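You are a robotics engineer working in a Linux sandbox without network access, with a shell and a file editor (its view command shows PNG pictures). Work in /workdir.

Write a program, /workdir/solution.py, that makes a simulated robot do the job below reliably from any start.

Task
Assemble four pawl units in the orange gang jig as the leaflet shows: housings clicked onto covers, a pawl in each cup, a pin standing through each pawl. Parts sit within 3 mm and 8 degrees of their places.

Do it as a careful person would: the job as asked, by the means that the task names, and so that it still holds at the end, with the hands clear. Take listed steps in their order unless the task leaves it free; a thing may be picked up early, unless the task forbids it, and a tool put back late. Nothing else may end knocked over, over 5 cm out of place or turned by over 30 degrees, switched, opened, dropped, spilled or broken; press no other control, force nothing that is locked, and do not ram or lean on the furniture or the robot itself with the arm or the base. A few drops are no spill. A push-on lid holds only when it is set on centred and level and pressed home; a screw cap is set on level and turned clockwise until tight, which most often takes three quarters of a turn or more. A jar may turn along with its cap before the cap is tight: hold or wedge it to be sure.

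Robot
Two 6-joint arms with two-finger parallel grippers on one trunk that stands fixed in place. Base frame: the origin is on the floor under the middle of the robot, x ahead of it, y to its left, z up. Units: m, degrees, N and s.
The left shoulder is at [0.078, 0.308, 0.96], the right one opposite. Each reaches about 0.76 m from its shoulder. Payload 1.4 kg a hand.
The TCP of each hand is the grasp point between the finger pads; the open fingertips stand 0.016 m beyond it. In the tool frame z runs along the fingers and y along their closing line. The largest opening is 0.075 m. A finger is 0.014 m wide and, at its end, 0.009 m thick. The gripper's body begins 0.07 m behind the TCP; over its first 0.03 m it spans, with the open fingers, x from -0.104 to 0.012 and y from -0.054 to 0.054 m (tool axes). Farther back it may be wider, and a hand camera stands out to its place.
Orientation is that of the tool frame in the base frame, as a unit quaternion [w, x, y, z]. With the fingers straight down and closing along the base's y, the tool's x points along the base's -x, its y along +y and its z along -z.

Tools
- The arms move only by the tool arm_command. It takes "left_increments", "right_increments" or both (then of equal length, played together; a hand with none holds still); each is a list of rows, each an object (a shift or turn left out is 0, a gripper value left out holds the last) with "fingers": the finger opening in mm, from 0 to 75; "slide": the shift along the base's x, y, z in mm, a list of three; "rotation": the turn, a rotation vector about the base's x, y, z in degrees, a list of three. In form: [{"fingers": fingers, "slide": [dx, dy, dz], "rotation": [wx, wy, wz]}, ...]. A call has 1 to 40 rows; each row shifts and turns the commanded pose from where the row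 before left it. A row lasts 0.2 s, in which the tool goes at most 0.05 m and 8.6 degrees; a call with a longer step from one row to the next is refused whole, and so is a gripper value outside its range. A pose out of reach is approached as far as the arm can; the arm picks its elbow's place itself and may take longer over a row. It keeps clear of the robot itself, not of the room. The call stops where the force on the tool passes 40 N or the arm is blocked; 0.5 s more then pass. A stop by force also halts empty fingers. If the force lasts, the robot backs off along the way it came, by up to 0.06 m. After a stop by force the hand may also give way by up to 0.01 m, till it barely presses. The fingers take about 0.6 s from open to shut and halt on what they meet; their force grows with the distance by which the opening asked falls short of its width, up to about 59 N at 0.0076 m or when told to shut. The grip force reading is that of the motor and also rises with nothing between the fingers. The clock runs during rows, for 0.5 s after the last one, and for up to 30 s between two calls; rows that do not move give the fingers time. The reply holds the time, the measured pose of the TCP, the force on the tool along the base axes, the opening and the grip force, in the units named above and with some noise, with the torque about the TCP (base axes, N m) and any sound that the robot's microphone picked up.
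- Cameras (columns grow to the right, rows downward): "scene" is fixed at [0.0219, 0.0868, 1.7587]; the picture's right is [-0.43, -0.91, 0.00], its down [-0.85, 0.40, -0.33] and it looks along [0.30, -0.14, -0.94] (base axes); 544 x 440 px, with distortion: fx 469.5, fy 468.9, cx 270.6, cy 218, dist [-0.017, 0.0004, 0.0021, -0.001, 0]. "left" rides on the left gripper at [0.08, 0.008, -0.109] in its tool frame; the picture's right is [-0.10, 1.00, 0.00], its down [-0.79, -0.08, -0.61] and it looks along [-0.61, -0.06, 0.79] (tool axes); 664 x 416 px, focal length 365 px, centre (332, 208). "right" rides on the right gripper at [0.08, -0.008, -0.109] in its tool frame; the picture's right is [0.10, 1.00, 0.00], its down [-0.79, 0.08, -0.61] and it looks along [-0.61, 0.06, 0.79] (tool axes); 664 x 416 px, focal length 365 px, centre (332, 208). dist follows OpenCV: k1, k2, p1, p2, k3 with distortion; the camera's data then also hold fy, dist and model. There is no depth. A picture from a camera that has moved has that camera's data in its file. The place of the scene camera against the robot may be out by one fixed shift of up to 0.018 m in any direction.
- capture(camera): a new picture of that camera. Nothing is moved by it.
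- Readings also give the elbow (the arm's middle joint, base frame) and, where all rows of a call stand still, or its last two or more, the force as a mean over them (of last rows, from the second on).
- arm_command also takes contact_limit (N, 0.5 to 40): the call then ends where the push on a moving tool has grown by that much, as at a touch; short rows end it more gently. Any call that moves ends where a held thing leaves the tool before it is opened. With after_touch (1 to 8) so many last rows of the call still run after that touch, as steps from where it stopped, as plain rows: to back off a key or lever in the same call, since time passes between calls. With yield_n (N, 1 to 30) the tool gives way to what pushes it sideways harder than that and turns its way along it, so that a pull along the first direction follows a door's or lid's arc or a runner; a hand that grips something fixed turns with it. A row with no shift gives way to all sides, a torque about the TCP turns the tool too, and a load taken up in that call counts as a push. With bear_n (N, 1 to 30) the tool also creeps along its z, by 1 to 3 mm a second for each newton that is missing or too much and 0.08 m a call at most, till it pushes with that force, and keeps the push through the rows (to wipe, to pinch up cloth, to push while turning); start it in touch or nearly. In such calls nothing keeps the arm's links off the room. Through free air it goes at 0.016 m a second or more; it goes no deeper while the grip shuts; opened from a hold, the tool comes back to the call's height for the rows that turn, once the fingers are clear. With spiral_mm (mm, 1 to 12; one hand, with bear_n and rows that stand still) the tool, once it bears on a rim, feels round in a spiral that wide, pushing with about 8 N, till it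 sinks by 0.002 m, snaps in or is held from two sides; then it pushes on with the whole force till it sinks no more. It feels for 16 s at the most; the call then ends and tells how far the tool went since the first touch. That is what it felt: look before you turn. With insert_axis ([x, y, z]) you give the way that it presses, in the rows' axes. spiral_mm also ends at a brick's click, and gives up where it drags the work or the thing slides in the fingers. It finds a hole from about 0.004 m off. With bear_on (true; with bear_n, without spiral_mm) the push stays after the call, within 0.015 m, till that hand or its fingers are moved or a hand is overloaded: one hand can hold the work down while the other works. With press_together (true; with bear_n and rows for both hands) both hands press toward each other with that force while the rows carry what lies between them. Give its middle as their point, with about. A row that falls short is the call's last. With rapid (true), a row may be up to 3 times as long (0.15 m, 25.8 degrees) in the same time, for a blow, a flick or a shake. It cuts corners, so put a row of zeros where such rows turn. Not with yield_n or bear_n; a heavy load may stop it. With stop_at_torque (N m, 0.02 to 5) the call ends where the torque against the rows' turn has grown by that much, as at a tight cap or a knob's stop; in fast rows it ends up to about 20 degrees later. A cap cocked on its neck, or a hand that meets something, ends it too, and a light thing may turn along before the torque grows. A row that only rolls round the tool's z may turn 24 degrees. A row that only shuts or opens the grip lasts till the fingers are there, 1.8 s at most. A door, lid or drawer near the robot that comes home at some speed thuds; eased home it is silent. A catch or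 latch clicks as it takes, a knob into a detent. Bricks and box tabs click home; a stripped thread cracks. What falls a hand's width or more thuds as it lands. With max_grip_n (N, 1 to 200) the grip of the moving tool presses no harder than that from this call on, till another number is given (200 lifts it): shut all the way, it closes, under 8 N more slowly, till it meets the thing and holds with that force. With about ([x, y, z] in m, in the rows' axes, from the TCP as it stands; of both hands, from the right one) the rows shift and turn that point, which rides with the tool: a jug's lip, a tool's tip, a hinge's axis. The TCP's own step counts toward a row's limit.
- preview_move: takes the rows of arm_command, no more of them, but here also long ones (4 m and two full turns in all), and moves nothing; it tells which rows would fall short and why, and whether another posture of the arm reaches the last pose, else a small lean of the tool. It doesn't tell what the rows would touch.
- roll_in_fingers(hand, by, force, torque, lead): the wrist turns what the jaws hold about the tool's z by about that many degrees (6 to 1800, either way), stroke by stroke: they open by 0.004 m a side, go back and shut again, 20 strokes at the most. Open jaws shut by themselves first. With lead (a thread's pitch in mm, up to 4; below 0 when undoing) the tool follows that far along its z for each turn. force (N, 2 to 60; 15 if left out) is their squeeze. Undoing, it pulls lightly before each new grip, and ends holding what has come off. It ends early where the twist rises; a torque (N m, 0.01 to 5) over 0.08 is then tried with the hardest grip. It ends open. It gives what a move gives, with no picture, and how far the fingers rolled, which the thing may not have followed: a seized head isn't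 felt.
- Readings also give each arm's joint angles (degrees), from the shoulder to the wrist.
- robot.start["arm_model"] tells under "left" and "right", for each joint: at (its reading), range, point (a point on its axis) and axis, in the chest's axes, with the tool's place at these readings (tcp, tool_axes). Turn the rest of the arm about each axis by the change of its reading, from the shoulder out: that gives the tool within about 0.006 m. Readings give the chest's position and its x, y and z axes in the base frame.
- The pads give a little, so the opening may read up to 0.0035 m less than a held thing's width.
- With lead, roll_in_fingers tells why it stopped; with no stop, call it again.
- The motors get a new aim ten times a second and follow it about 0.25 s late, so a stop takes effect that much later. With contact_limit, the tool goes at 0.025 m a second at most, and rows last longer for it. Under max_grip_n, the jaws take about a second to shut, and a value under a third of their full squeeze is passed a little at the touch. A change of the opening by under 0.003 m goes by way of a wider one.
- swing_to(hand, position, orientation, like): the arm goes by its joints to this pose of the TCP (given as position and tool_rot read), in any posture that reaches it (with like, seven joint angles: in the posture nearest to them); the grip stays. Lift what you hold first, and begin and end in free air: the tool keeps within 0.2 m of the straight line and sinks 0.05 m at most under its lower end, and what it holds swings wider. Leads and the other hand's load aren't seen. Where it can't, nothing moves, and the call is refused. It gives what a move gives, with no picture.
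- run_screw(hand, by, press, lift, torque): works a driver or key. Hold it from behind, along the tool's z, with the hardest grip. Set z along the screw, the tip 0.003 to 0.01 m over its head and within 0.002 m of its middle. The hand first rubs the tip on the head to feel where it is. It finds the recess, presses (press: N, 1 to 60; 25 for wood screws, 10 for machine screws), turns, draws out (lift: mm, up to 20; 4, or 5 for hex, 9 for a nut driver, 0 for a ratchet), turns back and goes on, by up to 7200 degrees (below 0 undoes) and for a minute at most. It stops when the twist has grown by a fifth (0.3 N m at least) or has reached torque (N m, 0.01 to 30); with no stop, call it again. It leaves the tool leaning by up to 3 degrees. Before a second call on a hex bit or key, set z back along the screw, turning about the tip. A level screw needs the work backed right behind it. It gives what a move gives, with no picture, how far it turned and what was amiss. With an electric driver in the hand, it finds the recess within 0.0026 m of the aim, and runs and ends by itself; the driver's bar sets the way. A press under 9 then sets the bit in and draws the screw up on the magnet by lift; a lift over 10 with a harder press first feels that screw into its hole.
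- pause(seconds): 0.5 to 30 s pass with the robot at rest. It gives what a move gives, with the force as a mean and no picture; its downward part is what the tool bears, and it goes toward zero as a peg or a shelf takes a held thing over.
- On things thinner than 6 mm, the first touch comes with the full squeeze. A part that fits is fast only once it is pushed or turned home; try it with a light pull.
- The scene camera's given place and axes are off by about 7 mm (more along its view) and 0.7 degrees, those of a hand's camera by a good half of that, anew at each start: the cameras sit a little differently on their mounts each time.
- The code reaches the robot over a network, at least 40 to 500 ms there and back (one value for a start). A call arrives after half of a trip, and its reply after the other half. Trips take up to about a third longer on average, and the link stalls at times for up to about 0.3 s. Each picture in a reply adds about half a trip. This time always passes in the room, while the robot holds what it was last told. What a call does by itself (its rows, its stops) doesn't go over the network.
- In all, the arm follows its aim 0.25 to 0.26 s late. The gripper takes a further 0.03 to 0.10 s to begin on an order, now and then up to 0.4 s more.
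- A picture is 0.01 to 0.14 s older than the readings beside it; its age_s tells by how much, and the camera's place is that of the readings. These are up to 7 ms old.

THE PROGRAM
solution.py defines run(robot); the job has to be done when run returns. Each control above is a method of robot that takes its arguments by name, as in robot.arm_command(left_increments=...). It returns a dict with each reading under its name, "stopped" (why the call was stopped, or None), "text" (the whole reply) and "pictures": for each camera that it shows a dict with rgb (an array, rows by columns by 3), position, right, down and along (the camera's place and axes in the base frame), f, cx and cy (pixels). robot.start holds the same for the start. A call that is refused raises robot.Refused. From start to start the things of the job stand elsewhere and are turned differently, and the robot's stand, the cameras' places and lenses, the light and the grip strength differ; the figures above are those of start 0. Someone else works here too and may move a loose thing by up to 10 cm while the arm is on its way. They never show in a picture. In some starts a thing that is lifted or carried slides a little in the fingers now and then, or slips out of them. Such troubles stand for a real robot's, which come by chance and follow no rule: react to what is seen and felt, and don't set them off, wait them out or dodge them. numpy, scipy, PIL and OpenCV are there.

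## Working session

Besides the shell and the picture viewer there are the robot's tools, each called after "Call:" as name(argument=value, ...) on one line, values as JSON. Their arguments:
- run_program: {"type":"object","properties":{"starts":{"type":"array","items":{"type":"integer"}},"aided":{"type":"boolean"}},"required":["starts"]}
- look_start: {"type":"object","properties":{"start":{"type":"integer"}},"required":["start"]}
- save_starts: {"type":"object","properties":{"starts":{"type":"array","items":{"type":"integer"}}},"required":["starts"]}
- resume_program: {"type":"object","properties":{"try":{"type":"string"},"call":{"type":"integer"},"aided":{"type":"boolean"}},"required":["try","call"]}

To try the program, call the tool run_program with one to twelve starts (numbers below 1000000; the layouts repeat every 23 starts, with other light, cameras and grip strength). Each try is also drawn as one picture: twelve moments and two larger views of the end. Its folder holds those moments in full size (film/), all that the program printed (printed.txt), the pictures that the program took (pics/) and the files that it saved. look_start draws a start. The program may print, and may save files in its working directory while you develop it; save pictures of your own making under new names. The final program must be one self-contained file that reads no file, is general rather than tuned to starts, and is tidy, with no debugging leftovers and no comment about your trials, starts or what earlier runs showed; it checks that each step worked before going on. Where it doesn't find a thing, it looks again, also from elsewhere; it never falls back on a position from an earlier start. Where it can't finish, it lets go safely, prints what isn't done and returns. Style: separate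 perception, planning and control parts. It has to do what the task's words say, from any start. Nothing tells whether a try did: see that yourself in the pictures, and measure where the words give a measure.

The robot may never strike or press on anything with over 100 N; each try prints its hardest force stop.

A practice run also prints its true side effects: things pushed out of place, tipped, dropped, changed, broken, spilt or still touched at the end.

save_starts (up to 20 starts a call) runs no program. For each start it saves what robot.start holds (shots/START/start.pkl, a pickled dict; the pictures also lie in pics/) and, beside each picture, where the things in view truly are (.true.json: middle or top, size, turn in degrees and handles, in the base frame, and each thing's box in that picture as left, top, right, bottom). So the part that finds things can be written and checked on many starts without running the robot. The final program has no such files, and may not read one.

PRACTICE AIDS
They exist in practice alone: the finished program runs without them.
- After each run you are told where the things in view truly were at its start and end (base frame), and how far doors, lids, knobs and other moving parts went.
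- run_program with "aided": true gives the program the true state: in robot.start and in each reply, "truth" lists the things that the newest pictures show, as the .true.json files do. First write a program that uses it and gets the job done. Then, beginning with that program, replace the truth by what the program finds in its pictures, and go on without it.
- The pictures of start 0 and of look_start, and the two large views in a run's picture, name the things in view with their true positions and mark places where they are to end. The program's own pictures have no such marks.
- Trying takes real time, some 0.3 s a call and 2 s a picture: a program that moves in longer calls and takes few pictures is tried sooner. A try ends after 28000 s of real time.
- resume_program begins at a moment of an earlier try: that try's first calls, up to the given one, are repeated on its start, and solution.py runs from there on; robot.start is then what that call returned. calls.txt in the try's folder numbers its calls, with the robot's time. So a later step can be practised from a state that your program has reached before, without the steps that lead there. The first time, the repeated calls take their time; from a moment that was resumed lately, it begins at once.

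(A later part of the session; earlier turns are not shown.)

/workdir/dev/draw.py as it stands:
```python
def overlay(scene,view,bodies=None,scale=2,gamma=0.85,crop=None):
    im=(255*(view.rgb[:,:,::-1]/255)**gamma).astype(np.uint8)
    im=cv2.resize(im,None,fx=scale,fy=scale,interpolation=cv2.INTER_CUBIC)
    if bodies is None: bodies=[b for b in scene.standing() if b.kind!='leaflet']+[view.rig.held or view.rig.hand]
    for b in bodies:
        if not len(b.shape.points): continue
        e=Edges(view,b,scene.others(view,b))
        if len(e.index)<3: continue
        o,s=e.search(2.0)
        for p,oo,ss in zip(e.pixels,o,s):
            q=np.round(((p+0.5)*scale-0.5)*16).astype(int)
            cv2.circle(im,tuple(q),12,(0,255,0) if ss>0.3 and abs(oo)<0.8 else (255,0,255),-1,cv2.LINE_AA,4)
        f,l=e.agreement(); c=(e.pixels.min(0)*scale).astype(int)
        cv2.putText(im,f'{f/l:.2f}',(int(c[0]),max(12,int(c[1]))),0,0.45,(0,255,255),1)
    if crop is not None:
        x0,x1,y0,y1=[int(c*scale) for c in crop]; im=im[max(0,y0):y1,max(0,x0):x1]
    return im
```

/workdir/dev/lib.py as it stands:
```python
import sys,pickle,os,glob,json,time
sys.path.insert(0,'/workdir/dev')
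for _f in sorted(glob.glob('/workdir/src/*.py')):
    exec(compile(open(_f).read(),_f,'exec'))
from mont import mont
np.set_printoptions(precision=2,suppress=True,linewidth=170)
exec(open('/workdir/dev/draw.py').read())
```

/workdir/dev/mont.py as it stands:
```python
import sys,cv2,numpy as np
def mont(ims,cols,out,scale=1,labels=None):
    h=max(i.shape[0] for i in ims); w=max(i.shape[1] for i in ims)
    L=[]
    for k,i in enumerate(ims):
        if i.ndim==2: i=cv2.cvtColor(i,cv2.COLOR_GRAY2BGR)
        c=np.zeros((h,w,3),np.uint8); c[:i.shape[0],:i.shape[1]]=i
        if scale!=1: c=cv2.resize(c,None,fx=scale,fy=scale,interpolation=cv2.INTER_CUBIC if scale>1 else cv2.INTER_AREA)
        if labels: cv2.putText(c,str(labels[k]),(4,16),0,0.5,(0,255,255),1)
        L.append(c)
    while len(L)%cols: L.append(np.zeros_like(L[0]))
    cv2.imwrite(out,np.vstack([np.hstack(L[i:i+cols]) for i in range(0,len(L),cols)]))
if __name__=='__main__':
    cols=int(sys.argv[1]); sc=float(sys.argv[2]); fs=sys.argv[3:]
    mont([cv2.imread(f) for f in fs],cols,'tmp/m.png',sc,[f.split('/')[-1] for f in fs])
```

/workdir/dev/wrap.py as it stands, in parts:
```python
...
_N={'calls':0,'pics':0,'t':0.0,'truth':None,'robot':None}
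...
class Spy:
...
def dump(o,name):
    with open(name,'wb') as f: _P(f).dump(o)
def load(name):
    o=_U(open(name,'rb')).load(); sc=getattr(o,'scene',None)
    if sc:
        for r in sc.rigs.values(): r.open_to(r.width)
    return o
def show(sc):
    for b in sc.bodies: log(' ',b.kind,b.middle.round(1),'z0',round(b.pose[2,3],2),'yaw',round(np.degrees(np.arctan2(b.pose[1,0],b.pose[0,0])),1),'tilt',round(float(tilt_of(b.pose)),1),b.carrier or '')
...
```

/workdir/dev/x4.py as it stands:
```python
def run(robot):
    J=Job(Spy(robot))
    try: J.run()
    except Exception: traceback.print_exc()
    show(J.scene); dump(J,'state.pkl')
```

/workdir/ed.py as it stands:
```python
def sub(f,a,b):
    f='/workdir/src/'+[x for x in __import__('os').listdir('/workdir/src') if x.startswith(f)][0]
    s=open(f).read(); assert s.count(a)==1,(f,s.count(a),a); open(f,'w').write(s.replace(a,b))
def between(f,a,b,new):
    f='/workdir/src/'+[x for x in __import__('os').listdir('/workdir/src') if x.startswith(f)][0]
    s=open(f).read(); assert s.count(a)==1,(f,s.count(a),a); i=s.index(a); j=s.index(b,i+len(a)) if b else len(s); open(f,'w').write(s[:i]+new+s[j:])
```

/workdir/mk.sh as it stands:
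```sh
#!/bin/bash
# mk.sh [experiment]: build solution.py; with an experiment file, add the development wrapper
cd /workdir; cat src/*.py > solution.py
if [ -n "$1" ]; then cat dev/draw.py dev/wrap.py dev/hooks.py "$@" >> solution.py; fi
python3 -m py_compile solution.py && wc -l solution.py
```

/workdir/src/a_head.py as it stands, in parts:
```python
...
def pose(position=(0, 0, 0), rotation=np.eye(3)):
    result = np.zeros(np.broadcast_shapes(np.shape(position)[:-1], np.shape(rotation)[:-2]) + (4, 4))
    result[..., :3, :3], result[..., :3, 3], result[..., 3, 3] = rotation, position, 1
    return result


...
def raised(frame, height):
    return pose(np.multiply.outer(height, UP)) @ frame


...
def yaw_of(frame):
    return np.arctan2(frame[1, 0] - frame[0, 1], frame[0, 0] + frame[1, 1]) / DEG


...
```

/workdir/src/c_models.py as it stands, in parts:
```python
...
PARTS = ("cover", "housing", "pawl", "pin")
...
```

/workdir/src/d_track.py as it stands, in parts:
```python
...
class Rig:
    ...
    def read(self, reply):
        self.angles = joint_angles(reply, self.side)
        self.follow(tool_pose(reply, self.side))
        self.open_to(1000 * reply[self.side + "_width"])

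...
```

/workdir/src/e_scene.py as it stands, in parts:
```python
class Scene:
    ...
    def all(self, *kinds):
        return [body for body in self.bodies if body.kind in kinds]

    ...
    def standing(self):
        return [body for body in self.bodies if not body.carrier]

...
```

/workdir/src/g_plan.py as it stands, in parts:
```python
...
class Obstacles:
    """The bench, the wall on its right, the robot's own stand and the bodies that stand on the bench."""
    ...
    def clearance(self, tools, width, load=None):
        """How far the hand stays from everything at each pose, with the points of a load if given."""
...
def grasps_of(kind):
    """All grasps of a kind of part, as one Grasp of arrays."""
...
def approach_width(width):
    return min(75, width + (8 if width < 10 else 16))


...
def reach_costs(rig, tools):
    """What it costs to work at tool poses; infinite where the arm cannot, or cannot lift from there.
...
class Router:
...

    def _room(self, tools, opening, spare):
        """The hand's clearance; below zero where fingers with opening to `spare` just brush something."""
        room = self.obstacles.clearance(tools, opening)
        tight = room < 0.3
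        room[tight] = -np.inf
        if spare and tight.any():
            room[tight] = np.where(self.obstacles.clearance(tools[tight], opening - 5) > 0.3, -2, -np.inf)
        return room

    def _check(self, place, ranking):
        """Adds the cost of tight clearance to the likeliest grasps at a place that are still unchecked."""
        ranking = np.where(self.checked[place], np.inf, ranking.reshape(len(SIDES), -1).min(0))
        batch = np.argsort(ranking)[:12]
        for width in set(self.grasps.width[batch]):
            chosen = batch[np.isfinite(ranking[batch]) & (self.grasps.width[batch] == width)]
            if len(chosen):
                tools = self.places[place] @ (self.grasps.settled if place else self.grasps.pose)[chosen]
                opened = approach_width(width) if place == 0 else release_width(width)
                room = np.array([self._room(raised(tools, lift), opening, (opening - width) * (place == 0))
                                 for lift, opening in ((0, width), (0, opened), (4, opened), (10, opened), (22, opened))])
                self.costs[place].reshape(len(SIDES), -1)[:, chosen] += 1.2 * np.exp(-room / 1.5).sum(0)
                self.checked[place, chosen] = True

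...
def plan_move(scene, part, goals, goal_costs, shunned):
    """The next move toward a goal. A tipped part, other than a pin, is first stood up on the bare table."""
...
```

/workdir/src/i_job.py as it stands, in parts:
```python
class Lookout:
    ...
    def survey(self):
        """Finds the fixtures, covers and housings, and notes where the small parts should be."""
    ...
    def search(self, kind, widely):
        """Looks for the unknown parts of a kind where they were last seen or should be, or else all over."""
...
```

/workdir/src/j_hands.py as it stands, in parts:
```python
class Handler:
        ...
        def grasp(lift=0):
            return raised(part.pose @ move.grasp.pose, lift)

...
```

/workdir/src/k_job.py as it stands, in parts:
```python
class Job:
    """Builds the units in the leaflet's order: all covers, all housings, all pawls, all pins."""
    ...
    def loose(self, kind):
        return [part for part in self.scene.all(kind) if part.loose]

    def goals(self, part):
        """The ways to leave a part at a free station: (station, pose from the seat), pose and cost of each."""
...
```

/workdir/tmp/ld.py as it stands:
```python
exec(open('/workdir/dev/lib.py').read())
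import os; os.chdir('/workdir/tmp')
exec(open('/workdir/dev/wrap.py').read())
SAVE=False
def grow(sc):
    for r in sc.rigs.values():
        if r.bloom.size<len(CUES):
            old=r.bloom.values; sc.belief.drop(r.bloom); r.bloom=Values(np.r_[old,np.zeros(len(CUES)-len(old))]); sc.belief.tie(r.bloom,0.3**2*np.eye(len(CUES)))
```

```bash
cd /workdir; cat > tmp/e61.py <<'EOF'
from ed import *
sub('g','''    def _room(self, tools, opening, spare):
        """The hand's clearance; below zero where fingers with opening to `spare` just brush something."""
''','''    def _room(self, tools, opening, may_brush):
        """The hand's clearance: a little below zero where the open fingers just brush something, if they may."""
''')
sub('g','if spare and tight.any():','if may_brush and tight.any():')
between('g','''                room = np.array([self._room(''','''                self.costs[place].reshape''','''                room = np.array([self._room(tools, width, False)]
                                + [self._room(raised(tools, lift), opened, place == 0) for lift in (0, 4, 10, 22)])
''')
EOF
PYTHONPATH=. python3 tmp/e61.py && ./mk.sh dev/x4.py; export OMP_NUM_THREADS=1 OPENBLAS_NUM_THREADS=1
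cat > tmp/m3.py <<'EOF'
exec(open('/workdir/tmp/ld.py').read())
J=load('/workdir/runs/037_start93/ck562.pkl'); sc=J.scene
part=J.loose('pawl')[0]; _,pl,co=J.goals(part)
t=time.time(); mv=plan_move(sc,part,pl,co,[]); print(time.time()-t, mv and (mv.side,mv.grasp.width,(part.pose@mv.grasp.pose).round(2),mv.goal.round(2)))
EOF
python3 tmp/m3.py; (time python3 dev/dry.py 13 1) 2>&1 | tail -5 & (time python3 dev/dry.py 6 1) 2>&1 | tail -5; wait
```

```text
2935 solution.py
6.560793399810791 ('left', np.float64(3.16), array([[  0.18,   0.93,   0.32, 613.05],
       [  0.97,  -0.22,   0.09, 205.27],
       [  0.15,   0.3 ,  -0.94,  25.66],
       [  0.  ,   0.  ,   0.  ,   1.  ]]), array([[ -0.98,   0.09,  -0.19, 354.47],
       [  0.09,  -0.64,  -0.76, 242.62],
       [ -0.19,  -0.76,   0.62,   4.95],
       [  0.  ,   0.  ,   0.  ,   1.  ]]))
13 1 X 497 ry -250 done [2, 2, 2, 0] calls 171 t 323 cpu 18 grips 7 shove 0 coll 0 moved 1 | ^^^^^^^^^   File "<string>", line 10, in g   File "/workdir/src/i_job.py", line 87, in search_around     self.search_pawls(place, 110)     ~~~~~~~~~~~~~~~~~^^^^^^^^^^^^   File "/workdir/src/i_job.py", line 80, in search_pawls     for pawl in discover_pawls(self.scene, views, place, reach):                 ~~~~~~~~~~~~~~^^^^^^^^^^^^^^^^^^^^^^^^^^^^^^^^^ TypeError: 'NoneType' object is not iterable 

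real	0m19.058s
user	0m18.717s
sys	0m0.292s
6 1 X 547 ry -200 done [2, 2, 2, 2] calls 234 t 424 cpu 19 grips 10 shove 0 coll 0 moved 1 | ^^^^^^^^^   File "<string>", line 10, in g   File "/workdir/src/i_job.py", line 87, in search_around     self.search_pawls(place, 110)     ~~~~~~~~~~~~~~~~~^^^^^^^^^^^^   File "/workdir/src/i_job.py", line 80, in search_pawls     for pawl in discover_pawls(self.scene, views, place, reach):                 ~~~~~~~~~~~~~~^^^^^^^^^^^^^^^^^^^^^^^^^^^^^^^^^ TypeError: 'NoneType' object is not iterable 

real	0m20.735s
user	0m20.075s
sys	0m0.306s
```

```bash
cd /workdir; grep -n "discover_pawls" -A12 dev/dry.py
```

```text
56:discover_pawls=lambda scene,views,c,r:len(views)>1 and _found(scene,'pawl',c,r)
57-_lose=Lookout.lose
58-def _lose0(s,part):
59-    T=part.pose
60-    if part in W.get('moved',[]):
61-        W['moved']=[]
62-        for _ in range(500):
63-            d=turn(UP,rng.uniform(0,6.3))@AHEAD*rng.uniform(70,100); c=part.middle+d
64-            ob=Obstacles(s.scene,[part])
65-            if ob.distance(np.array([[c[0],c[1],9]]))[0]>part.shape.radius+3 and c[0]>X-270 and c[0]<680 and c[1]>ry-300: break
66-        T=rest(part.kind,T[:3,:3],(c[0],c[1],0)); log('MOVED',part.kind,c.round())
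67-        if part.kind!='pawl': fix.append((part.kind,T)); return _lose(s,part)
68-    elif part.kind=='pawl':
```

```bash
cd /workdir; sed -i '56s/.*/discover_pawls=lambda scene,views,c,r:(len(views)>1 and _found(scene,"pawl",c,r),[])[1]/' dev/dry.py; export OMP_NUM_THREADS=1 OPENBLAS_NUM_THREADS=1; (time python3 dev/dry.py 13 1) 2>&1 | tail -5 & (time python3 dev/dry.py 6 1) 2>&1 | tail -5; wait; grep "^13 1\|^6 1" tmp/dry/all.txt | tail
```

```text
6 1 X 547 ry -200 done [4, 4, 4, 4] calls 890 t 1457 cpu 105 grips 21 shove 0 coll 1 moved 2 | Trouble: a housing is not where it was. Trouble: a pawl is not where it was. 

real	1m48.410s
user	1m46.282s
sys	0m0.375s
13 1 X 497 ry -250 done [4, 4, 4, 0] calls 1569 t 3381 cpu 242 grips 15 shove 0 coll 1 moved 1 | Trouble: no cover can be picked up. Trouble: no cover can be picked up. Trouble: no cover can be picked up. Trouble: no cover can be picked up. Trouble: a housing is not where it was. Trouble: no cover can be picked up. Trouble: no cover can be picked up. STOPPED 

real	4m42.149s
user	4m3.088s
sys	0m0.459sgrep: tmp/dry/all.txt: No such file or directory
```

```bash
cd /workdir; grep -v "look\|move \|creep\|fingers\|adopt" tmp/dry/13_1/log.txt | cut -c1-200 | head -90; grep COLL tmp/dry/6_1/log.txt | head; ls tmp/dry
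```

```text
[24 44s] SURVEYED
[24 44s]   housing [414.  379.   17.2] z0 0.0 yaw 115.0 tilt 0.0 
[24 44s]   housing [630.  272.   17.2] z0 0.0 yaw -78.0 tilt 0.0 
[24 44s]   housing [270.  353.   17.2] z0 0.0 yaw -41.0 tilt 0.0 
[24 44s]   housing [328.  192.   17.2] z0 0.0 yaw 174.0 tilt 0.0 
[24 44s]   cover [ 314. -316.   15.] z0 0.0 yaw -155.0 tilt 0.0 
[24 44s]   cover [477. -81.  15.] z0 0.0 yaw -53.0 tilt 0.0 
[24 44s]   cover [ 481. -405.   15.] z0 0.0 yaw 175.0 tilt 0.0 
[24 44s]   cover [ 259. -180.   15.] z0 0.0 yaw 2.0 tilt 0.0 
[24 44s]   leaflet [645.5 -69.  133.5] z0 0.0 yaw 0.0 tilt 0.0 
[24 44s]   jig [343.  -31.   25.3] z0 0.0 yaw 0.0 tilt 0.0 
[24 44s]   strip [496. 190.  10.] z0 0.0 yaw 0.0 tilt 0.0 
[24 44s]   rack [ 497.  -250.     8.4] z0 0.0 yaw 0.0 tilt 0.0 
[24 44s]   pin [ 497.  -316.    20.5] z0 8.0 yaw 0.0 tilt 0.0 
[24 44s]   pin [ 497.  -272.    20.5] z0 8.0 yaw 0.0 tilt 0.0 
[24 44s]   pin [ 497.  -228.    20.5] z0 8.0 yaw 0.0 tilt 0.0 
[24 44s]   pin [ 497.  -184.    20.5] z0 8.0 yaw 0.0 tilt 0.0 
[24 44s] GRIP cover [ 251.4 -180.3    0. ] yaw 2.0 tilt 0.0 right True w 70 tip [5.8 0.7 9.5] roll 0 goal [291.   19.   17.4] yaw 0.0 tilt 0.0 lean 8 8
[33 59s] GRIPPED w 68.7 [-0.2  0.  -1.5 -0.  -0.   0. ]
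[35 62s] PICKED cover w 68.7 inhand [-0.2  0.  -1.5 -0.  -0.   0. ]
[42 74s] DOWN [0. 0. 0.] yaw -0.0 tilt 0.0 inhand [ 2.2  5.8 28.1] w 68.7
[45 79s] EXAMINED cover [0. 0. 0.] yaw 0.0 tilt 0.0 [  0.9 100. ] at [395. -81.] hyaw False shank False
[45 79s] GRIP cover [ 320.9 -312.8    0. ] yaw -155.0 tilt 0.0 right True w 70 tip [5.8 0.7 9.5] roll 0 goal [291.   19.   17.4] yaw 0.0 tilt 0.0 lean 8 8
[54 95s] GRIPPED w 68.7 [-0.1  0.1 -1.5 -0.  -0.  -0. ]
[56 98s] PICKED cover w 68.7 inhand [-0.1  0.1 -1.5 -0.  -0.  -0. ]
[63 114s] DOWN [ 0.  0. -0.] yaw 0.0 tilt 0.0 inhand [ 2.2  5.7 28.1] w 68.7
[66 119s] EXAMINED cover [0. 0. 0.] yaw 0.0 tilt 0.0 [  0.9 100. ] at [395.  19.] hyaw False shank False
[66 119s] GRIP cover [ 488.6 -405.7    0. ] yaw 175.0 tilt 0.0 right True w 70 tip [5.8 0.7 9.5] roll 0 goal [291.   19.   17.4] yaw 0.0 tilt 0.0 lean 8 8
[76 139s] GRIPPED w 68.7 [-0.2  0.1 -1.5  0.   0.  -0. ]
[78 142s] PICKED cover w 68.7 inhand [-0.2  0.1 -1.5  0.   0.  -0. ]
[86 160s] DOWN [-0. -0.  0.] yaw -0.0 tilt 0.0 inhand [ 2.2  5.7 28.1] w 68.7
[89 164s] EXAMINED cover [0. 0. 0.] yaw 0.0 tilt 0.0 [  0.9 100. ] at [291. -81.] hyaw False shank False
[89 164s] TROUBLE no cover can be picked up
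[91 169s] TROUBLE no cover can be picked up
[91 169s] TROUBLE no cover can be picked up
[91 169s] TROUBLE no cover can be picked up
[91 169s] GRIP housing [330.3 191.8   0. ] yaw 174.0 tilt 0.0 left True w 22 tip [ 0.   0.  21.5] roll 0 goal [395.   19.   36.7] yaw 0.0 tilt 0.0 lean 0 0
[101 188s] GRIPPED w 21.4 [ 0.  -0.  -1.5  0.  -0.  -0. ]
[103 191s] PICKED housing w 21.4 inhand [ 0.  -0.  -1.5  0.  -0.  -0. ]
[109 205s] DOWN [-0.   0.1 -0. ] yaw -0.0 tilt 0.0 inhand [-0.   0.  40.3] w 21.4
[109 205s] PRESSED 1
[112 210s] EXAMINED housing [0. 0. 0.] yaw 0.0 tilt 0.0 [  0.9 100. ] at [395.  19.] hyaw False shank False
[112 210s] GRIP housing [268.3 354.5   0. ] yaw -41.0 tilt 0.0 left True w 22 tip [ 0.   0.  21.5] roll 0 goal [291.  -81.   36.7] yaw 0.0 tilt 0.0 lean 0 0
[121 225s] GRIPPED w 21.4 [ 0.  -0.  -1.5  0.  -0.   0. ]
[123 228s] PICKED housing w 21.4 inhand [ 0.  -0.  -1.5  0.  -0.   0. ]
[130 242s] DOWN [ 0. -0.  0.] yaw -0.0 tilt 0.0 inhand [-0.   0.  40.3] w 21.4
[130 242s] PRESSED 1
[133 247s] EXAMINED housing [0. 0. 0.] yaw 0.0 tilt 0.0 [  0.9 100. ] at [291. -81.] hyaw False shank False
[133 247s] GRIP housing [415.  376.9   0. ] yaw 115.0 tilt 0.0 left True w 22 tip [ 0.7  0.4 21.6] roll 0 goal [395.  -81.   36.7] yaw 0.0 tilt 0.0 lean 8 8
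[136 254s] LOSE housing [414.   379.    17.18]
[136 254s] MOVED housing [394. 297.  17.]
[136 254s] TROUBLE a housing is not where it was
[141 263s] SEARCHED housing [414. 379.  17.] ['[394.5 294.8   0. ] yaw 115.0 tilt 0.0']
[141 263s] GRIP housing [394.5 294.8   0. ] yaw 115.0 tilt 0.0 left True w 22 tip [ 0.7  0.4 21.6] roll 0 goal [395.  -81.   36.7] yaw 0.0 tilt 0.0 lean 8 8
[150 275s] GRIPPED w 21.4 [ 0.2 -0.  -1.5  0.   0.  -0. ]
[152 278s] PICKED housing w 21.4 inhand [ 0.2 -0.  -1.5  0.   0.  -0. ]
[159 292s] DOWN [ 0. -0. -0.] yaw 0.0 tilt 0.0 inhand [-4.  0. 40.] w 21.4
[159 292s] PRESSED 1
[162 297s] EXAMINED housing [0. 0. 0.] yaw 0.0 tilt 0.0 [  0.9 100. ] at [395. -81.] hyaw False shank False
[171 323s] SEARCHED pawl [491. 150.  10.] ['[495.2 208.3  16. ] yaw 65.5 tilt 0.0', '[498.3 166.7  16. ] yaw 134.5 tilt 0.0', '[500.4 109.5  15.4] yaw 165.3 tilt 49.0']
[179 344s] SEARCHED pawl [491. 230.  10.] []
[188 365s] SEARCHED pawl [491. 150.  10.] []
[196 382s] SEARCHED pawl [491. 230.  10.] []
[206 404s] SEARCHED pawl [496. 124.  10.] []
[215 427s] SEARCHED pawl [496. 168.  10.] []
[223 443s] SEARCHED pawl [496. 212.  10.] []
[231 460s] SEARCHED pawl [496. 256.  10.] []
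[238 476s] SEARCHED pawl [430. 280.  10.] []
[246 497s] SEARCHED pawl [570. 280.  10.] []
[254 513s] SEARCHED pawl [430. 140.  10.] []
[261 526s] SEARCHED pawl [570. 140.  10.] []
[269 543s] SEARCHED pawl [430. 420.  10.] []
[277 563s] SEARCHED pawl [570. 420.  10.] []
[288 586s] SEARCHED pawl [290. 280.  10.] []
[298 606s] SEARCHED pawl [290. 140.  10.] []
[306 623s] SEARCHED pawl [710. 280.  10.] []
[313 637s] SEARCHED pawl [710. 140.  10.] []
[323 673s] SEARCHED pawl [430.   0.  10.] []
[330 685s] SEARCHED pawl [570.   0.  10.] []
[340 710s] SEARCHED pawl [290. 420.  10.] []
[347 726s] SEARCHED pawl [710. 420.  10.] []
[355 746s] SEARCHED pawl [343. -31.  26.] []
[361 756s] SEARCHED pawl [290.   0.  10.] []
[361 756s] SEARCHED pawl [710.   0.  10.] []
[368 774s] SEARCHED pawl [430. 560.  10.] []
[376 793s] SEARCHED pawl [570. 560.  10.] []
[387 824s] SEARCHED pawl [ 430. -140.   10.] []
[393 833s] SEARCHED pawl [ 570. -140.   10.] []
[404 858s] SEARCHED pawl [290. 560.  10.] []
[412 875s] SEARCHED pawl [710. 560.  10.] []
[278 493s] COLLIDE left 0.0 [423.  -6.  69.] w 6.6
13_1
1_0
2_0
2_1
3_2
4_0
6_1
log.txt
ov
state.pkl
```

```bash
cd /workdir; cat dev/dry.py
```

```text
# kinematic dry run: fake robot with friction, perfect perception.  dry.py LAYOUT SEED
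import sys,os
lay,seed=int(sys.argv[1]),int(sys.argv[2])
exec(open('/workdir/dev/lib.py').read())
os.makedirs(f'/workdir/tmp/dry/{lay}_{seed}',exist_ok=True); os.chdir(f'/workdir/tmp/dry/{lay}_{seed}')
rng=np.random.default_rng(seed*100+lay)
start=pickle.load(open(f'/workdir/shots/{lay}/start.pkl','rb'))
truth={}
for f in [f for n in range(lay,400,23) for f in glob.glob(f'/workdir/shots/{n}/pics/000_*.true.json')]:
    t=json.load(open(f)); t=t if isinstance(t,list) else t['things']
    for x in t:
        same=[y for y in truth.values() if y['name']==x['name']]
        if len(same)<4 and all(np.linalg.norm(np.subtract(y['centre'],x['centre']))>0.02 for y in same): truth[(x['name'],*x['centre'])]=x
truth=list(truth.values())
hidden=[]; W={'width':0,'job':None}
def rest(kind,R,c):
    sh=shape_of(kind); T=pose(rotation=R); m=apply(T,sh.middle); return pose((c[0]-m[0],c[1]-m[1],c[2]-min(0,apply(T,sh.corners)[:,2].min())),R)
pins=[x for x in truth if 'pin' in x['name']]
if not pins:
    pw=[1000*np.array(x['centre']) for x in truth if 'pawl' in x['name']]; px=min((497,547,597),key=lambda v:abs(v-np.median([p[0] for p in pw]))); py=round((np.mean([p[1] for p in pw])-440)/50)*50; pins=[{'centre':[(px-2)/1000,(py+y)/1000]} for y in SLOTS]
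X=1000*np.mean([p['centre'][0] for p in pins])+2; ys=[1000*p['centre'][1] for p in pins]; ry=min([y-o for y in ys for o in SLOTS if all(min(abs(z-(y-o)-p) for p in SLOTS)<3 for z in ys)],key=lambda r:abs((r+25)%50-25))
fix=[('rack',flat_pose(X,ry,0)),('strip',flat_pose(X-1,ry+440,0)),('jig',flat_pose(X-154,ry+219,0)),('leaflet',flat_pose(X+52,ry+181,0))]
for x in truth:
    k=x['name'].split()[-1]; c=1000*np.array(x['centre'])
    if k in('cover','housing'): fix.append((k,rest(k,turn(UP,x['yaw']*DEG),(c[0],c[1],0))))
    elif k=='pawl':
        R=turn(UP,rng.uniform(0,6.3))@turn(LEFT,x['tilt']*DEG)@turn(UP,(x['yaw']+90)*DEG)
        T=rest(k,R,(c[0],c[1],0))
        if c[2]>759: T=pose((0,0,16))@T
        else:
            while shape_of('strip').distance(apply(inv(fix[1][1])@T,shape_of('pawl').skin)).min()<=0: T=raised(T,0.5)
        hidden.append((k,T))
counts={k:sum(f[0]==k for f in fix+hidden) for k in PARTS[:3]}
if min(counts.values())<4: print('incomplete truth',len(pins),counts)
def _disc(scene,view):
    while fix:
        k,T=fix.pop(); scene.put(Body(k,T),T,spread(0.1,0.01))
discover=_disc
def _obs0(s,side,pic):
    rig=s.rigs[side]; v=View.__new__(View); v.pose=rig.camera(); v.rig=rig; v.scores={b:(0.9,100) for b in s.bodies}; s.views=s.views[-3:]+[v]
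    for b in W.get('moved',[]): v.scores[b]=(0,100)
    return v
Scene.observe=_obs0
Belief.tie=Belief.measure=Belief.drop=Belief.fade=lambda *a,**k:None
def _grab(s,rig,body,grasp):
    body.pose=inv(rig.camera())@body.pose@grasp.pose@inv(grasp.settled); body.carrier,rig.held,rig.grasp=rig.side,body,grasp
Scene.grab=_grab
def _adopt0(s,views,guesses,*a):
    k,T,_=guesses[k0:=int(guesses[0][0] in('cover','housing'))]
    if k=='pawl' and rng.random()<0.25: T=T@flat_pose(0,0,0,rng.choice([-10,10]))
    b=Body(k,T); s.put(b,T,0); views[-1].scores[b]=(0.9,100); return b
Scene.adopt=_adopt0
def _found(scene,kind,place,reach):
    for h in [h for h in hidden if h[0]==kind and np.linalg.norm((h[1][:3,3]-place)[:2])<reach]:
        hidden[:]=[x for x in hidden if x is not h]; scene.put(Body(kind,h[1]),h[1],0)
discover_pawls=lambda scene,views,c,r:(len(views)>1 and _found(scene,"pawl",c,r),[])[1]
_lose=Lookout.lose
def _lose0(s,part):
    T=part.pose
    if part in W.get('moved',[]):
        W['moved']=[]
        for _ in range(500):
            d=turn(UP,rng.uniform(0,6.3))@AHEAD*rng.uniform(70,100); c=part.middle+d
            ob=Obstacles(s.scene,[part])
            if ob.distance(np.array([[c[0],c[1],9]]))[0]>part.shape.radius+3 and c[0]>X-270 and c[0]<680 and c[1]>ry-300: break
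        T=rest(part.kind,T[:3,:3],(c[0],c[1],0)); log('MOVED',part.kind,c.round())
        if part.kind!='pawl': fix.append((part.kind,T)); return _lose(s,part)
    elif part.kind=='pawl':
        t=float(tilt_of(T)); c=part.middle
        if t<80 or W.pop('shoved',0): T=rest('pawl',turn(UP,rng.uniform(0,6.3)),(c[0],c[1],0))
        else: T=rest('pawl',turn(UP,rng.uniform(0,6.3))@turn(LEFT,110*DEG)@turn(UP,rng.choice([0,120,240])*DEG+np.pi),(c[0],c[1],0))
        while Obstacles(s.scene,[part]).distance(apply(T,part.shape.skin)).min()<=0: T=raised(T,0.5)
    hidden.append((part.kind,T)); _lose(s,part)
Lookout.lose=_lose0
_grip=Handler.grip
def _grip0(s,part,mv,*a):
    W['width']=mv.grasp.width-1; W['part']=part
    if seed and part.loose and part.kind!='pin' and part.middle[2]<25 and rng.random()<0.12 and W.get('nm',0)<2: W['moved']=[part]; W['nm']=W.get('nm',0)+1
    return _grip(s,part,mv,*a)
Handler.grip=_grip0
shank_shows=lambda *a:True
_tw=Handler.twist
def _tw0(s,p,mv,a): W['width']=6.6; W['part']=p; return _tw(s,p,mv,a)
Handler.twist=_tw0
_shove=Handler.shove
def _shove0(s,p,st): W['width']=0; W['part']=p; W['shoved']=1; return _shove(s,p,st)
Handler.shove=_shove0
_sink=Handler.sink
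def _sink0(s,arm,place,*a): return _sink(s,arm,place if arm.rig.held.small else raised(place,1.5),*a)
Handler.sink=_sink0
def _press(s,arm): arm.snaps+=1
Handler.press=_press
class Robot:
    class Refused(Exception): pass
    def __init__(s):
        s.start=start; s.T={k:tool_pose(start,k) for k in SIDES}; s.ch={k:Chain(start,k) for k in SIDES}; s.q={k:s.ch[k].posture(s.T[k]) for k in SIDES}; s.w={k:75 for k in SIDES}; s.t=0
    def capture(s,camera): s.t+=0.3; return {'pictures':{camera:None},'time':s.t}
    def arm_command(s,**k):
        r={'stopped':None,'text':''}; sc=W['job'].scene
        for side in SIDES:
            ch=s.ch[side]; qs=[]
            for row in k.get(side+'_increments',[]):
                assert np.linalg.norm(row.get('slide',0))<=50 and np.linalg.norm(row.get('rotation',0))<=8.6 and len(k[side+'_increments'])<=40
                s.T[side]=pose(s.T[side][:3,3]+row.get('slide',0),rot(np.radians(row.get('rotation',[0,0,0])))@s.T[side][:3,:3]); s.t+=0.2
                qc=ch.posture(s.T[side])
                if not (np.isfinite(qc).all() and (qc>ch.limits[0]).all() and (qc<ch.limits[1]).all()):
                    r['text']='out of reach'; s.T[side]=ch.forward(s.q[side]); break
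                f=np.array([0.16,0.18+0.024*abs(ch.loads(qc)[1]),0.22,0.22,0.25,0.2])*DEG
                s.q[side]=np.clip(s.q[side],qc-f,qc+f); qs.append(s.q[side])
                if 'fingers' in row: s.w[side]=row['fingers'] or W['width']
            if qs:
                rig=sc.rigs[side]; tools=rig.rough_tools(np.array(qs)); ob=Obstacles(sc,[W.get('part')]+([p for p in sc.all('pin')] if W.get('part') and W['part'].kind=='pawl' and not W['part'].loose else []))
                c=ob.clearance(tools,s.w[side])
                if c.min()<-0.3 or c.min()<=0.01: log('COLLIDE',side,round(float(c.min()),1),tools[c.argmin()][:3,3].round(),'w',round(s.w[side],1))
            T=ch.forward(s.q[side]); r[side+'_position']=T[:3,3]/1000; r[side+'_tool_rot']=np.roll(Rotation.from_matrix(T[:3,:3]).as_quat(),1)
            r[side+'_joint angles']=np.insert(s.q[side]/DEG,2,0); r[side+'_width']=s.w[side]/1000; r[side+'_wrist_force']=r[side+'_wrist_torque']=[0,0,0]
        s.t+=0.8; r['time']=s.t; return r
exec(open('/workdir/dev/wrap.py').read()); exec(open('/workdir/dev/hooks.py').read()); SAVE=False; dump=lambda *a:0
t0=time.process_time()
class Stop(Exception): pass
def _stop(s,*a):
    W['tr']=W.get('tr',0)+1
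    if W['tr']>int(os.environ.get('MAXT',7)): raise Stop()
hook(Trouble,'__init__',None,_stop)
J=W['job']=Job(Spy(Robot()))
import io,contextlib; out=io.StringIO()
with contextlib.redirect_stdout(out):
    try: J.run()
    except Stop: print('STOPPED')
    except Exception: traceback.print_exc(file=out)
L=open('log.txt').read()
print(lay,seed,'X',round(X),'ry',round(ry),'done',[len(u) for u in J.units],'calls',_N['calls'],'t',round(_N['t']),'cpu',round(time.process_time()-t0),'grips',L.count('] GRIP '),'shove',L.count('SHOVE'),'coll',L.count('COLLIDE'),'moved',L.count('MOVED'),'|',out.getvalue().replace('\n',' ')[-400:],flush=True)
J.scene.views=[]; J.lookout.arms={}; 
with open('end.pkl','wb') as f: _P(f).dump(J)
```

```bash
cd /workdir; cat dev/lib.py; cat > tmp/m4.py <<'EOF'
exec(open('/workdir/tmp/ld.py').read())
J=load('/workdir/tmp/dry/13_1/end.pkl'); sc=J.scene
for b in sc.bodies: print(b.kind,b.pose[:3,3].round(),round(yaw_of(b.pose)),b.loose)
part=J.loose('cover')[0]
g=grasps_of('cover'); tools=part.pose@g.pose; ob=Obstacles(sc,[part])
for side,rig in sc.rigs.items():
    c=reach_costs(rig,tools); ok=np.nonzero(np.isfinite(c))[0]; print(side,len(ok))
    rows=[]
    for i in ok:
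        w=g.width[i]
        room=[ob.clearance(raised(tools[i:i+1],l),o)[0] for l,o in ((0,w),(0,approach_width(w)),(10,approach_width(w)),(22,approach_width(w)))]
        per={}
        for b in ob.bodies:
            if b.kind in('leaflet','jig'):
                o2=Obstacles(sc,[x for x in sc.standing() if x is not b]); per[b.kind]=round(float(o2.clearance(tools[i:i+1],approach_width(w))[0]),1)
        rows.append((min(room),i,round(w,1),round(c[i],1),round(g.cost[i],1),np.round(room,1),tools[i][:3,2],tools[i][:3,0],per))
    rows.sort(key=lambda r:-r[0])
    for r in rows[:8]: print(r[1:])
EOF
python3 tmp/m4.py; python3 - <<'EOF'
import json,glob
for n in (13,36,59):
  for f in glob.glob(f'/workdir/shots/{n}/pics/000_scene.true.json'):
    t=json.load(open(f)); t=t if isinstance(t,list) else t['things']
    print(n,[(x['name'],[round(1000*v) for v in x['centre']],x['yaw']) for x in t])
EOF
```

```text
import sys,pickle,os,glob,json,time
sys.path.insert(0,'/workdir/dev')
for _f in sorted(glob.glob('/workdir/src/*.py')):
    exec(compile(open(_f).read(),_f,'exec'))
from mont import mont
np.set_printoptions(precision=2,suppress=True,linewidth=170)
exec(open('/workdir/dev/draw.py').read())
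housing [630. 274.   0.] -78 True
cover [472. -75.   0.] -53 True
leaflet [549. -69.   0.] 0 False
jig [343. -31.   0.] 0 False
strip [496. 190.   0.] 0 False
rack [ 497. -250.    0.] 0 False
pin [ 497. -316.    8.] 0 True
cover [395. -81.  17.] 0 False
cover [395.  19.  17.] 0 False
cover [291. -81.  17.] 0 False
housing [395.  19.  37.] 0 False
housing [291. -81.  37.] 0 False
housing [395. -81.  37.] 0 False
pin [370. -64.  40.] 0 False
pawl [370. -64.  46.] 0 False
pin [370.  36.  40.] 0 False
pawl [370.  36.  46.] 0 False
pin [266. -64.  40.] 0 False
pawl [266. -64.  46.] 0 False
left 8
(np.int64(7), np.float64(58.1), np.float64(0.7), np.float64(0.0), array([0., 0., 0., 0.]), array([ 0.24, -0.32, -0.91]), array([-0.55,  0.73, -0.41]), {'leaflet': 8.5, 'jig': 0.0})
(np.int64(8), np.float64(58.1), np.float64(0.7), np.float64(0.0), array([-0.4, -0.4,  0. ,  0. ]), array([ 0.24, -0.32, -0.91]), array([-0.55,  0.73, -0.41]), {'leaflet': 6.7, 'jig': 0.0})
(np.int64(9), np.float64(58.1), np.float64(1.3), np.float64(0.0), array([-12.8, -12.8,  -4.8,   0. ]), array([ 0.32, -0.42, -0.85]), array([-0.51,  0.68, -0.53]), {'leaflet': 7.9, 'jig': 0.0})
(np.int64(10), np.float64(58.1), np.float64(1.3), np.float64(0.0), array([-14.8, -14.8,  -7. ,   0. ]), array([ 0.32, -0.42, -0.85]), array([-0.51,  0.68, -0.53]), {'leaflet': 6.2, 'jig': 0.0})
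(np.int64(11), np.float64(58.1), np.float64(2.0), np.float64(0.0), array([-23.3, -23.3, -21.7, -10.2]), array([ 0.39, -0.51, -0.77]), array([-0.46,  0.61, -0.64]), {'leaflet': 7.4, 'jig': -6.6})
(np.int64(12), np.float64(58.1), np.float64(2.0), np.float64(0.0), array([-25.3, -25.3, -23.2, -12.3]), array([ 0.39, -0.51, -0.77]), array([-0.46,  0.61, -0.64]), {'leaflet': 5.3, 'jig': -7.0})
(np.int64(13), np.float64(58.1), np.float64(2.9), np.float64(0.0), array([-26. , -26. , -26. , -22.9]), array([ 0.45, -0.59, -0.67]), array([-0.4 ,  0.53, -0.74]), {'leaflet': 7.1, 'jig': -21.8})
(np.int64(14), np.float64(58.1), np.float64(2.9), np.float64(0.0), array([-26., -26., -26., -23.]), array([ 0.45, -0.59, -0.67]), array([-0.4 ,  0.53, -0.74]), {'leaflet': 5.0, 'jig': -22.5})
right 42
(np.int64(5), np.float64(58.1), np.float64(0.3), np.float64(0.0), array([0., 0., 0., 0.]), array([ 0.17, -0.22, -0.96]), array([-0.58,  0.77, -0.28]), {'leaflet': 2.6, 'jig': 0.0})
(np.int64(6), np.float64(58.1), np.float64(0.3), np.float64(0.0), array([0., 0., 0., 0.]), array([ 0.17, -0.22, -0.96]), array([-0.58,  0.77, -0.28]), {'leaflet': 2.6, 'jig': 0.0})
(np.int64(7), np.float64(58.1), np.float64(0.7), np.float64(0.0), array([0., 0., 0., 0.]), array([ 0.24, -0.32, -0.91]), array([-0.55,  0.73, -0.41]), {'leaflet': 8.5, 'jig': 0.0})
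(np.int64(23), np.float64(58.1), np.float64(0.0), np.float64(0.0), array([0., 0., 0., 0.]), array([ 0.,  0., -1.]), array([ 0.6, -0.8,  0. ]), {'leaflet': 11.0, 'jig': 0.0})
(np.int64(24), np.float64(58.1), np.float64(0.0), np.float64(0.0), array([0., 0., 0., 0.]), array([ 0.,  0., -1.]), array([ 0.6, -0.8,  0. ]), {'leaflet': 9.0, 'jig': 0.0})
(np.int64(25), np.float64(58.1), np.float64(0.1), np.float64(0.0), array([0., 0., 0., 0.]), array([-0.08,  0.11, -0.99]), array([ 0.6 , -0.79, -0.14]), {'leaflet': 10.1, 'jig': 0.0})
(np.int64(26), np.float64(58.1), np.float64(0.1), np.float64(0.0), array([0., 0., 0., 0.]), array([-0.08,  0.11, -0.99]), array([ 0.6 , -0.79, -0.14]), {'leaflet': 8.1, 'jig': 0.0})
(np.int64(27), np.float64(58.1), np.float64(0.3), np.float64(0.0), array([0., 0., 0., 0.]), array([-0.17,  0.22, -0.96]), array([ 0.58, -0.77, -0.28]), {'leaflet': 1.9, 'jig': 0.0})
13 [('small cover', [259, -180, 750], 2.0), ('small cover', [481, -405, 750], 175.0), ('hub pawl', [496, 210, 761], -50.0), ('small cover', [477, -81, 750], -53.0), ('hub pawl', [497, 168, 761], -10.0), ('small cover', [314, -316, 750], -155.0), ('hub pawl', [501, 113, 755], 23.0), ('small housing', [328, 192, 757], 174.0), ('small housing', [270, 353, 757], -41.0), ('small housing', [630, 272, 757], -78.0), ('small housing', [414, 379, 757], 115.0)]
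36 [('small cover', [259, -180, 750], 2.0), ('small cover', [481, -405, 750], 175.0), ('small cover', [477, -81, 750], -53.0), ('hub pawl', [497, 168, 761], -10.0), ('small cover', [314, -316, 750], -155.0), ('hub pawl', [501, 113, 755], 23.0), ('small housing', [328, 192, 757], 174.0), ('small housing', [270, 353, 757], -41.0), ('small housing', [630, 272, 757], -78.0), ('small housing', [414, 379, 757], 115.0)]
59 [('small cover', [259, -180, 750], 2.0), ('pivot pin', [495, -184, 760], -90.0), ('small cover', [481, -405, 750], 175.0), ('hub pawl', [496, 210, 761], -50.0), ('pivot pin', [495, -228, 760], -90.0), ('small cover', [477, -81, 750], -53.0), ('hub pawl', [497, 168, 761], -10.0), ('pivot pin', [495, -272, 760], -90.0), ('small cover', [314, -316, 750], -155.0), ('hub pawl', [501, 113, 755], 23.0), ('small housing', [328, 192, 757], 174.0), ('small housing', [270, 353, 757], -41.0), ('small housing', [630, 272, 757], -78.0), ('small housing', [414, 379, 757], 115.0), ('leaflet', [677, -65, 873], -80.0)]
```

```bash
cd /workdir; python3 - <<'EOF'
import cv2
a=cv2.imread('shots/13/pics/000_scene.png'); b=cv2.imread('shots/59/pics/000_scene.png')
import numpy as np
cv2.imwrite('tmp/m.png',np.hstack([cv2.resize(x[60:360,100:440],None,fx=2.4,fy=2.4,interpolation=cv2.INTER_CUBIC) for x in (a,b)]))
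EOF
grep -h -A16 SURVEYED runs/037*/log.txt | grep "jig\|rack\|leaflet"; sed -n '/^def jig/,/^def /p' src/c_models.py; grep -n "^STATIONS\|^PLATE\|^BENCH\|^SEATS" src/*.py
```

```text
[31 83s]   jig [382.  -39.9  25.4] z0 0.1 yaw -2.0 tilt 0.1 
[31 83s]   rack [ 528.7 -265.     8.1] z0 -0.27 yaw -2.0 tilt 0.1 
[31 83s]   leaflet [721.  -99.9 133.5] z0 0.0 yaw 6.0 tilt 0.0 
[29 109s]   jig [398.9   1.9  25.5] z0 0.12 yaw -2.6 tilt 0.1 
[29 109s]   rack [ 543.5 -224.7    8.1] z0 -0.25 yaw -2.6 tilt 0.2 
[29 109s]   leaflet [746.4  29.9 133.5] z0 0.0 yaw -3.0 tilt 0.0 
[28 102s]   jig [436.7 -29.9  25.6] z0 0.27 yaw -0.2 tilt 0.0 
[28 102s]   rack [ 591.3 -250.     8.2] z0 -0.17 yaw -0.0 tilt 0.1 
[28 102s]   leaflet [789.4  -4.9 133.5] z0 0.0 yaw 12.0 tilt 0.0 
[27 89s]   jig [431.7  73.9  25.5] z0 0.13 yaw 0.5 tilt 0.1 
[27 89s]   rack [ 588.2 -144.8    8.2] z0 -0.24 yaw 0.5 tilt 0.0 
[27 89s]   leaflet [736.5  35.  133.5] z0 0.0 yaw 0.0 tilt 0.0 
[38 131s]   jig [337.8 120.7  25.4] z0 0.05 yaw 0.1 tilt 0.2 
[38 131s]   rack [492.9 -99.    8.1] z0 -0.3 yaw 0.1 tilt 0.1 
[38 131s]   leaflet [686.4 105.1 133.5] z0 0.0 yaw 3.0 tilt 0.0 
[31 91s]   jig [438.7  21.2  25.5] z0 0.13 yaw -0.1 tilt 0.1 
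[31 91s]   rack [ 592.8 -198.9    8.2] z0 -0.2 yaw -0.1 tilt 0.1 
[31 91s]   leaflet [789.4 -39.9 133.5] z0 0.0 yaw 12.0 tilt 0.0 
def jig_shape():
    solids = [Solid(box(-101.85, 101.85, -99.9, 99.9), 0, PLATE - 0.7, rim="orange")]
    upright = functools.partial(Solid, z0=PLATE - 0.7, side="on orange")
    solids += [upright(circle(x, y, 3.8, 16), z1=PLATE + 0.8) for x, y in grid((-94, 94), (-92, 92))]
    for x, y in STATIONS:
        solids += [
            upright(circle(x, y, 12.8), z1=PLATE + 14),
            upright(box(x + 13.3, x + 20.75, y - 11.7, y + 11.7), z1=PLATE + 13.4),
            upright(circle(x - 27.67, y + 18.44, 3.08, 12), z1=PLATE + 19.7, rim="white"),
            Solid(circle(x, y, 8.58), PLATE + 14, PLATE + 29.6, side="any"),
            Solid(circle(x, y, 8.58), PLATE + 29.6, PLATE + 34.8, circle(x, y, 5.3), rim="white")]
        for guide in ((x + 21.17, y + 32.2), (x + 21.17, y - 32.2)):
            solids += [
                upright(circle(*guide, 2.41, 12), z1=PLATE + 22.4),
                Solid(circle(*guide, 2.41, 12), PLATE + 22.4, PLATE + 27.9, circle(*guide, 0.5, 12),
                      side="any")]
    return Shape(solids, 0.9, 1.5)


def bolted_strip():
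src/c_models.py:4:PLATE = 15.9
src/c_models.py:5:STATIONS = ((52, -50), (52, 50), (-52, -50), (-52, 50))
src/c_models.py:20:BENCH = ((-300, -350), (410, 750))
src/c_models.py:22:SEATS = {"cover": PLATE + 1.5, "housing": PLATE + 20.8, "pawl": 9.3, "pin": 3.8}
```

View /workdir/tmp/m.png

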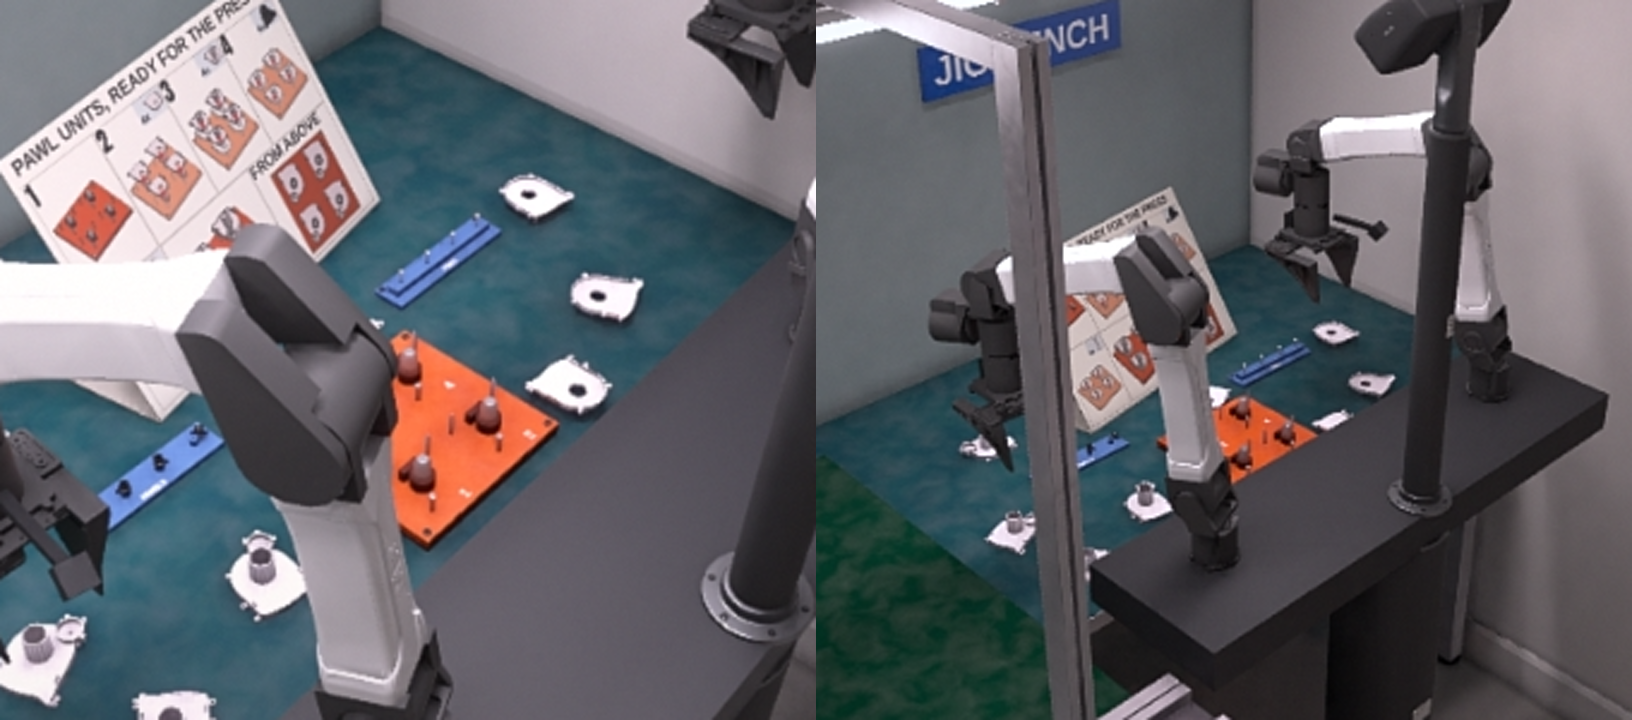

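```bash
cd /workdir; cat > dev/x5.py <<'EOF'
def run(robot):
    J=Job(Spy(robot))
    try:
        J.lookout.survey(); J.lookout.search('pawl',False)
    except Exception: traceback.print_exc()
    show(J.scene); dump(J,'state.pkl')
    print(len(J.scene.bodies),[len(J.scene.all(k)) for k in PARTS],_N['calls'])
EOF
./mk.sh dev/x5.py
```

```text
2937 solution.py
```

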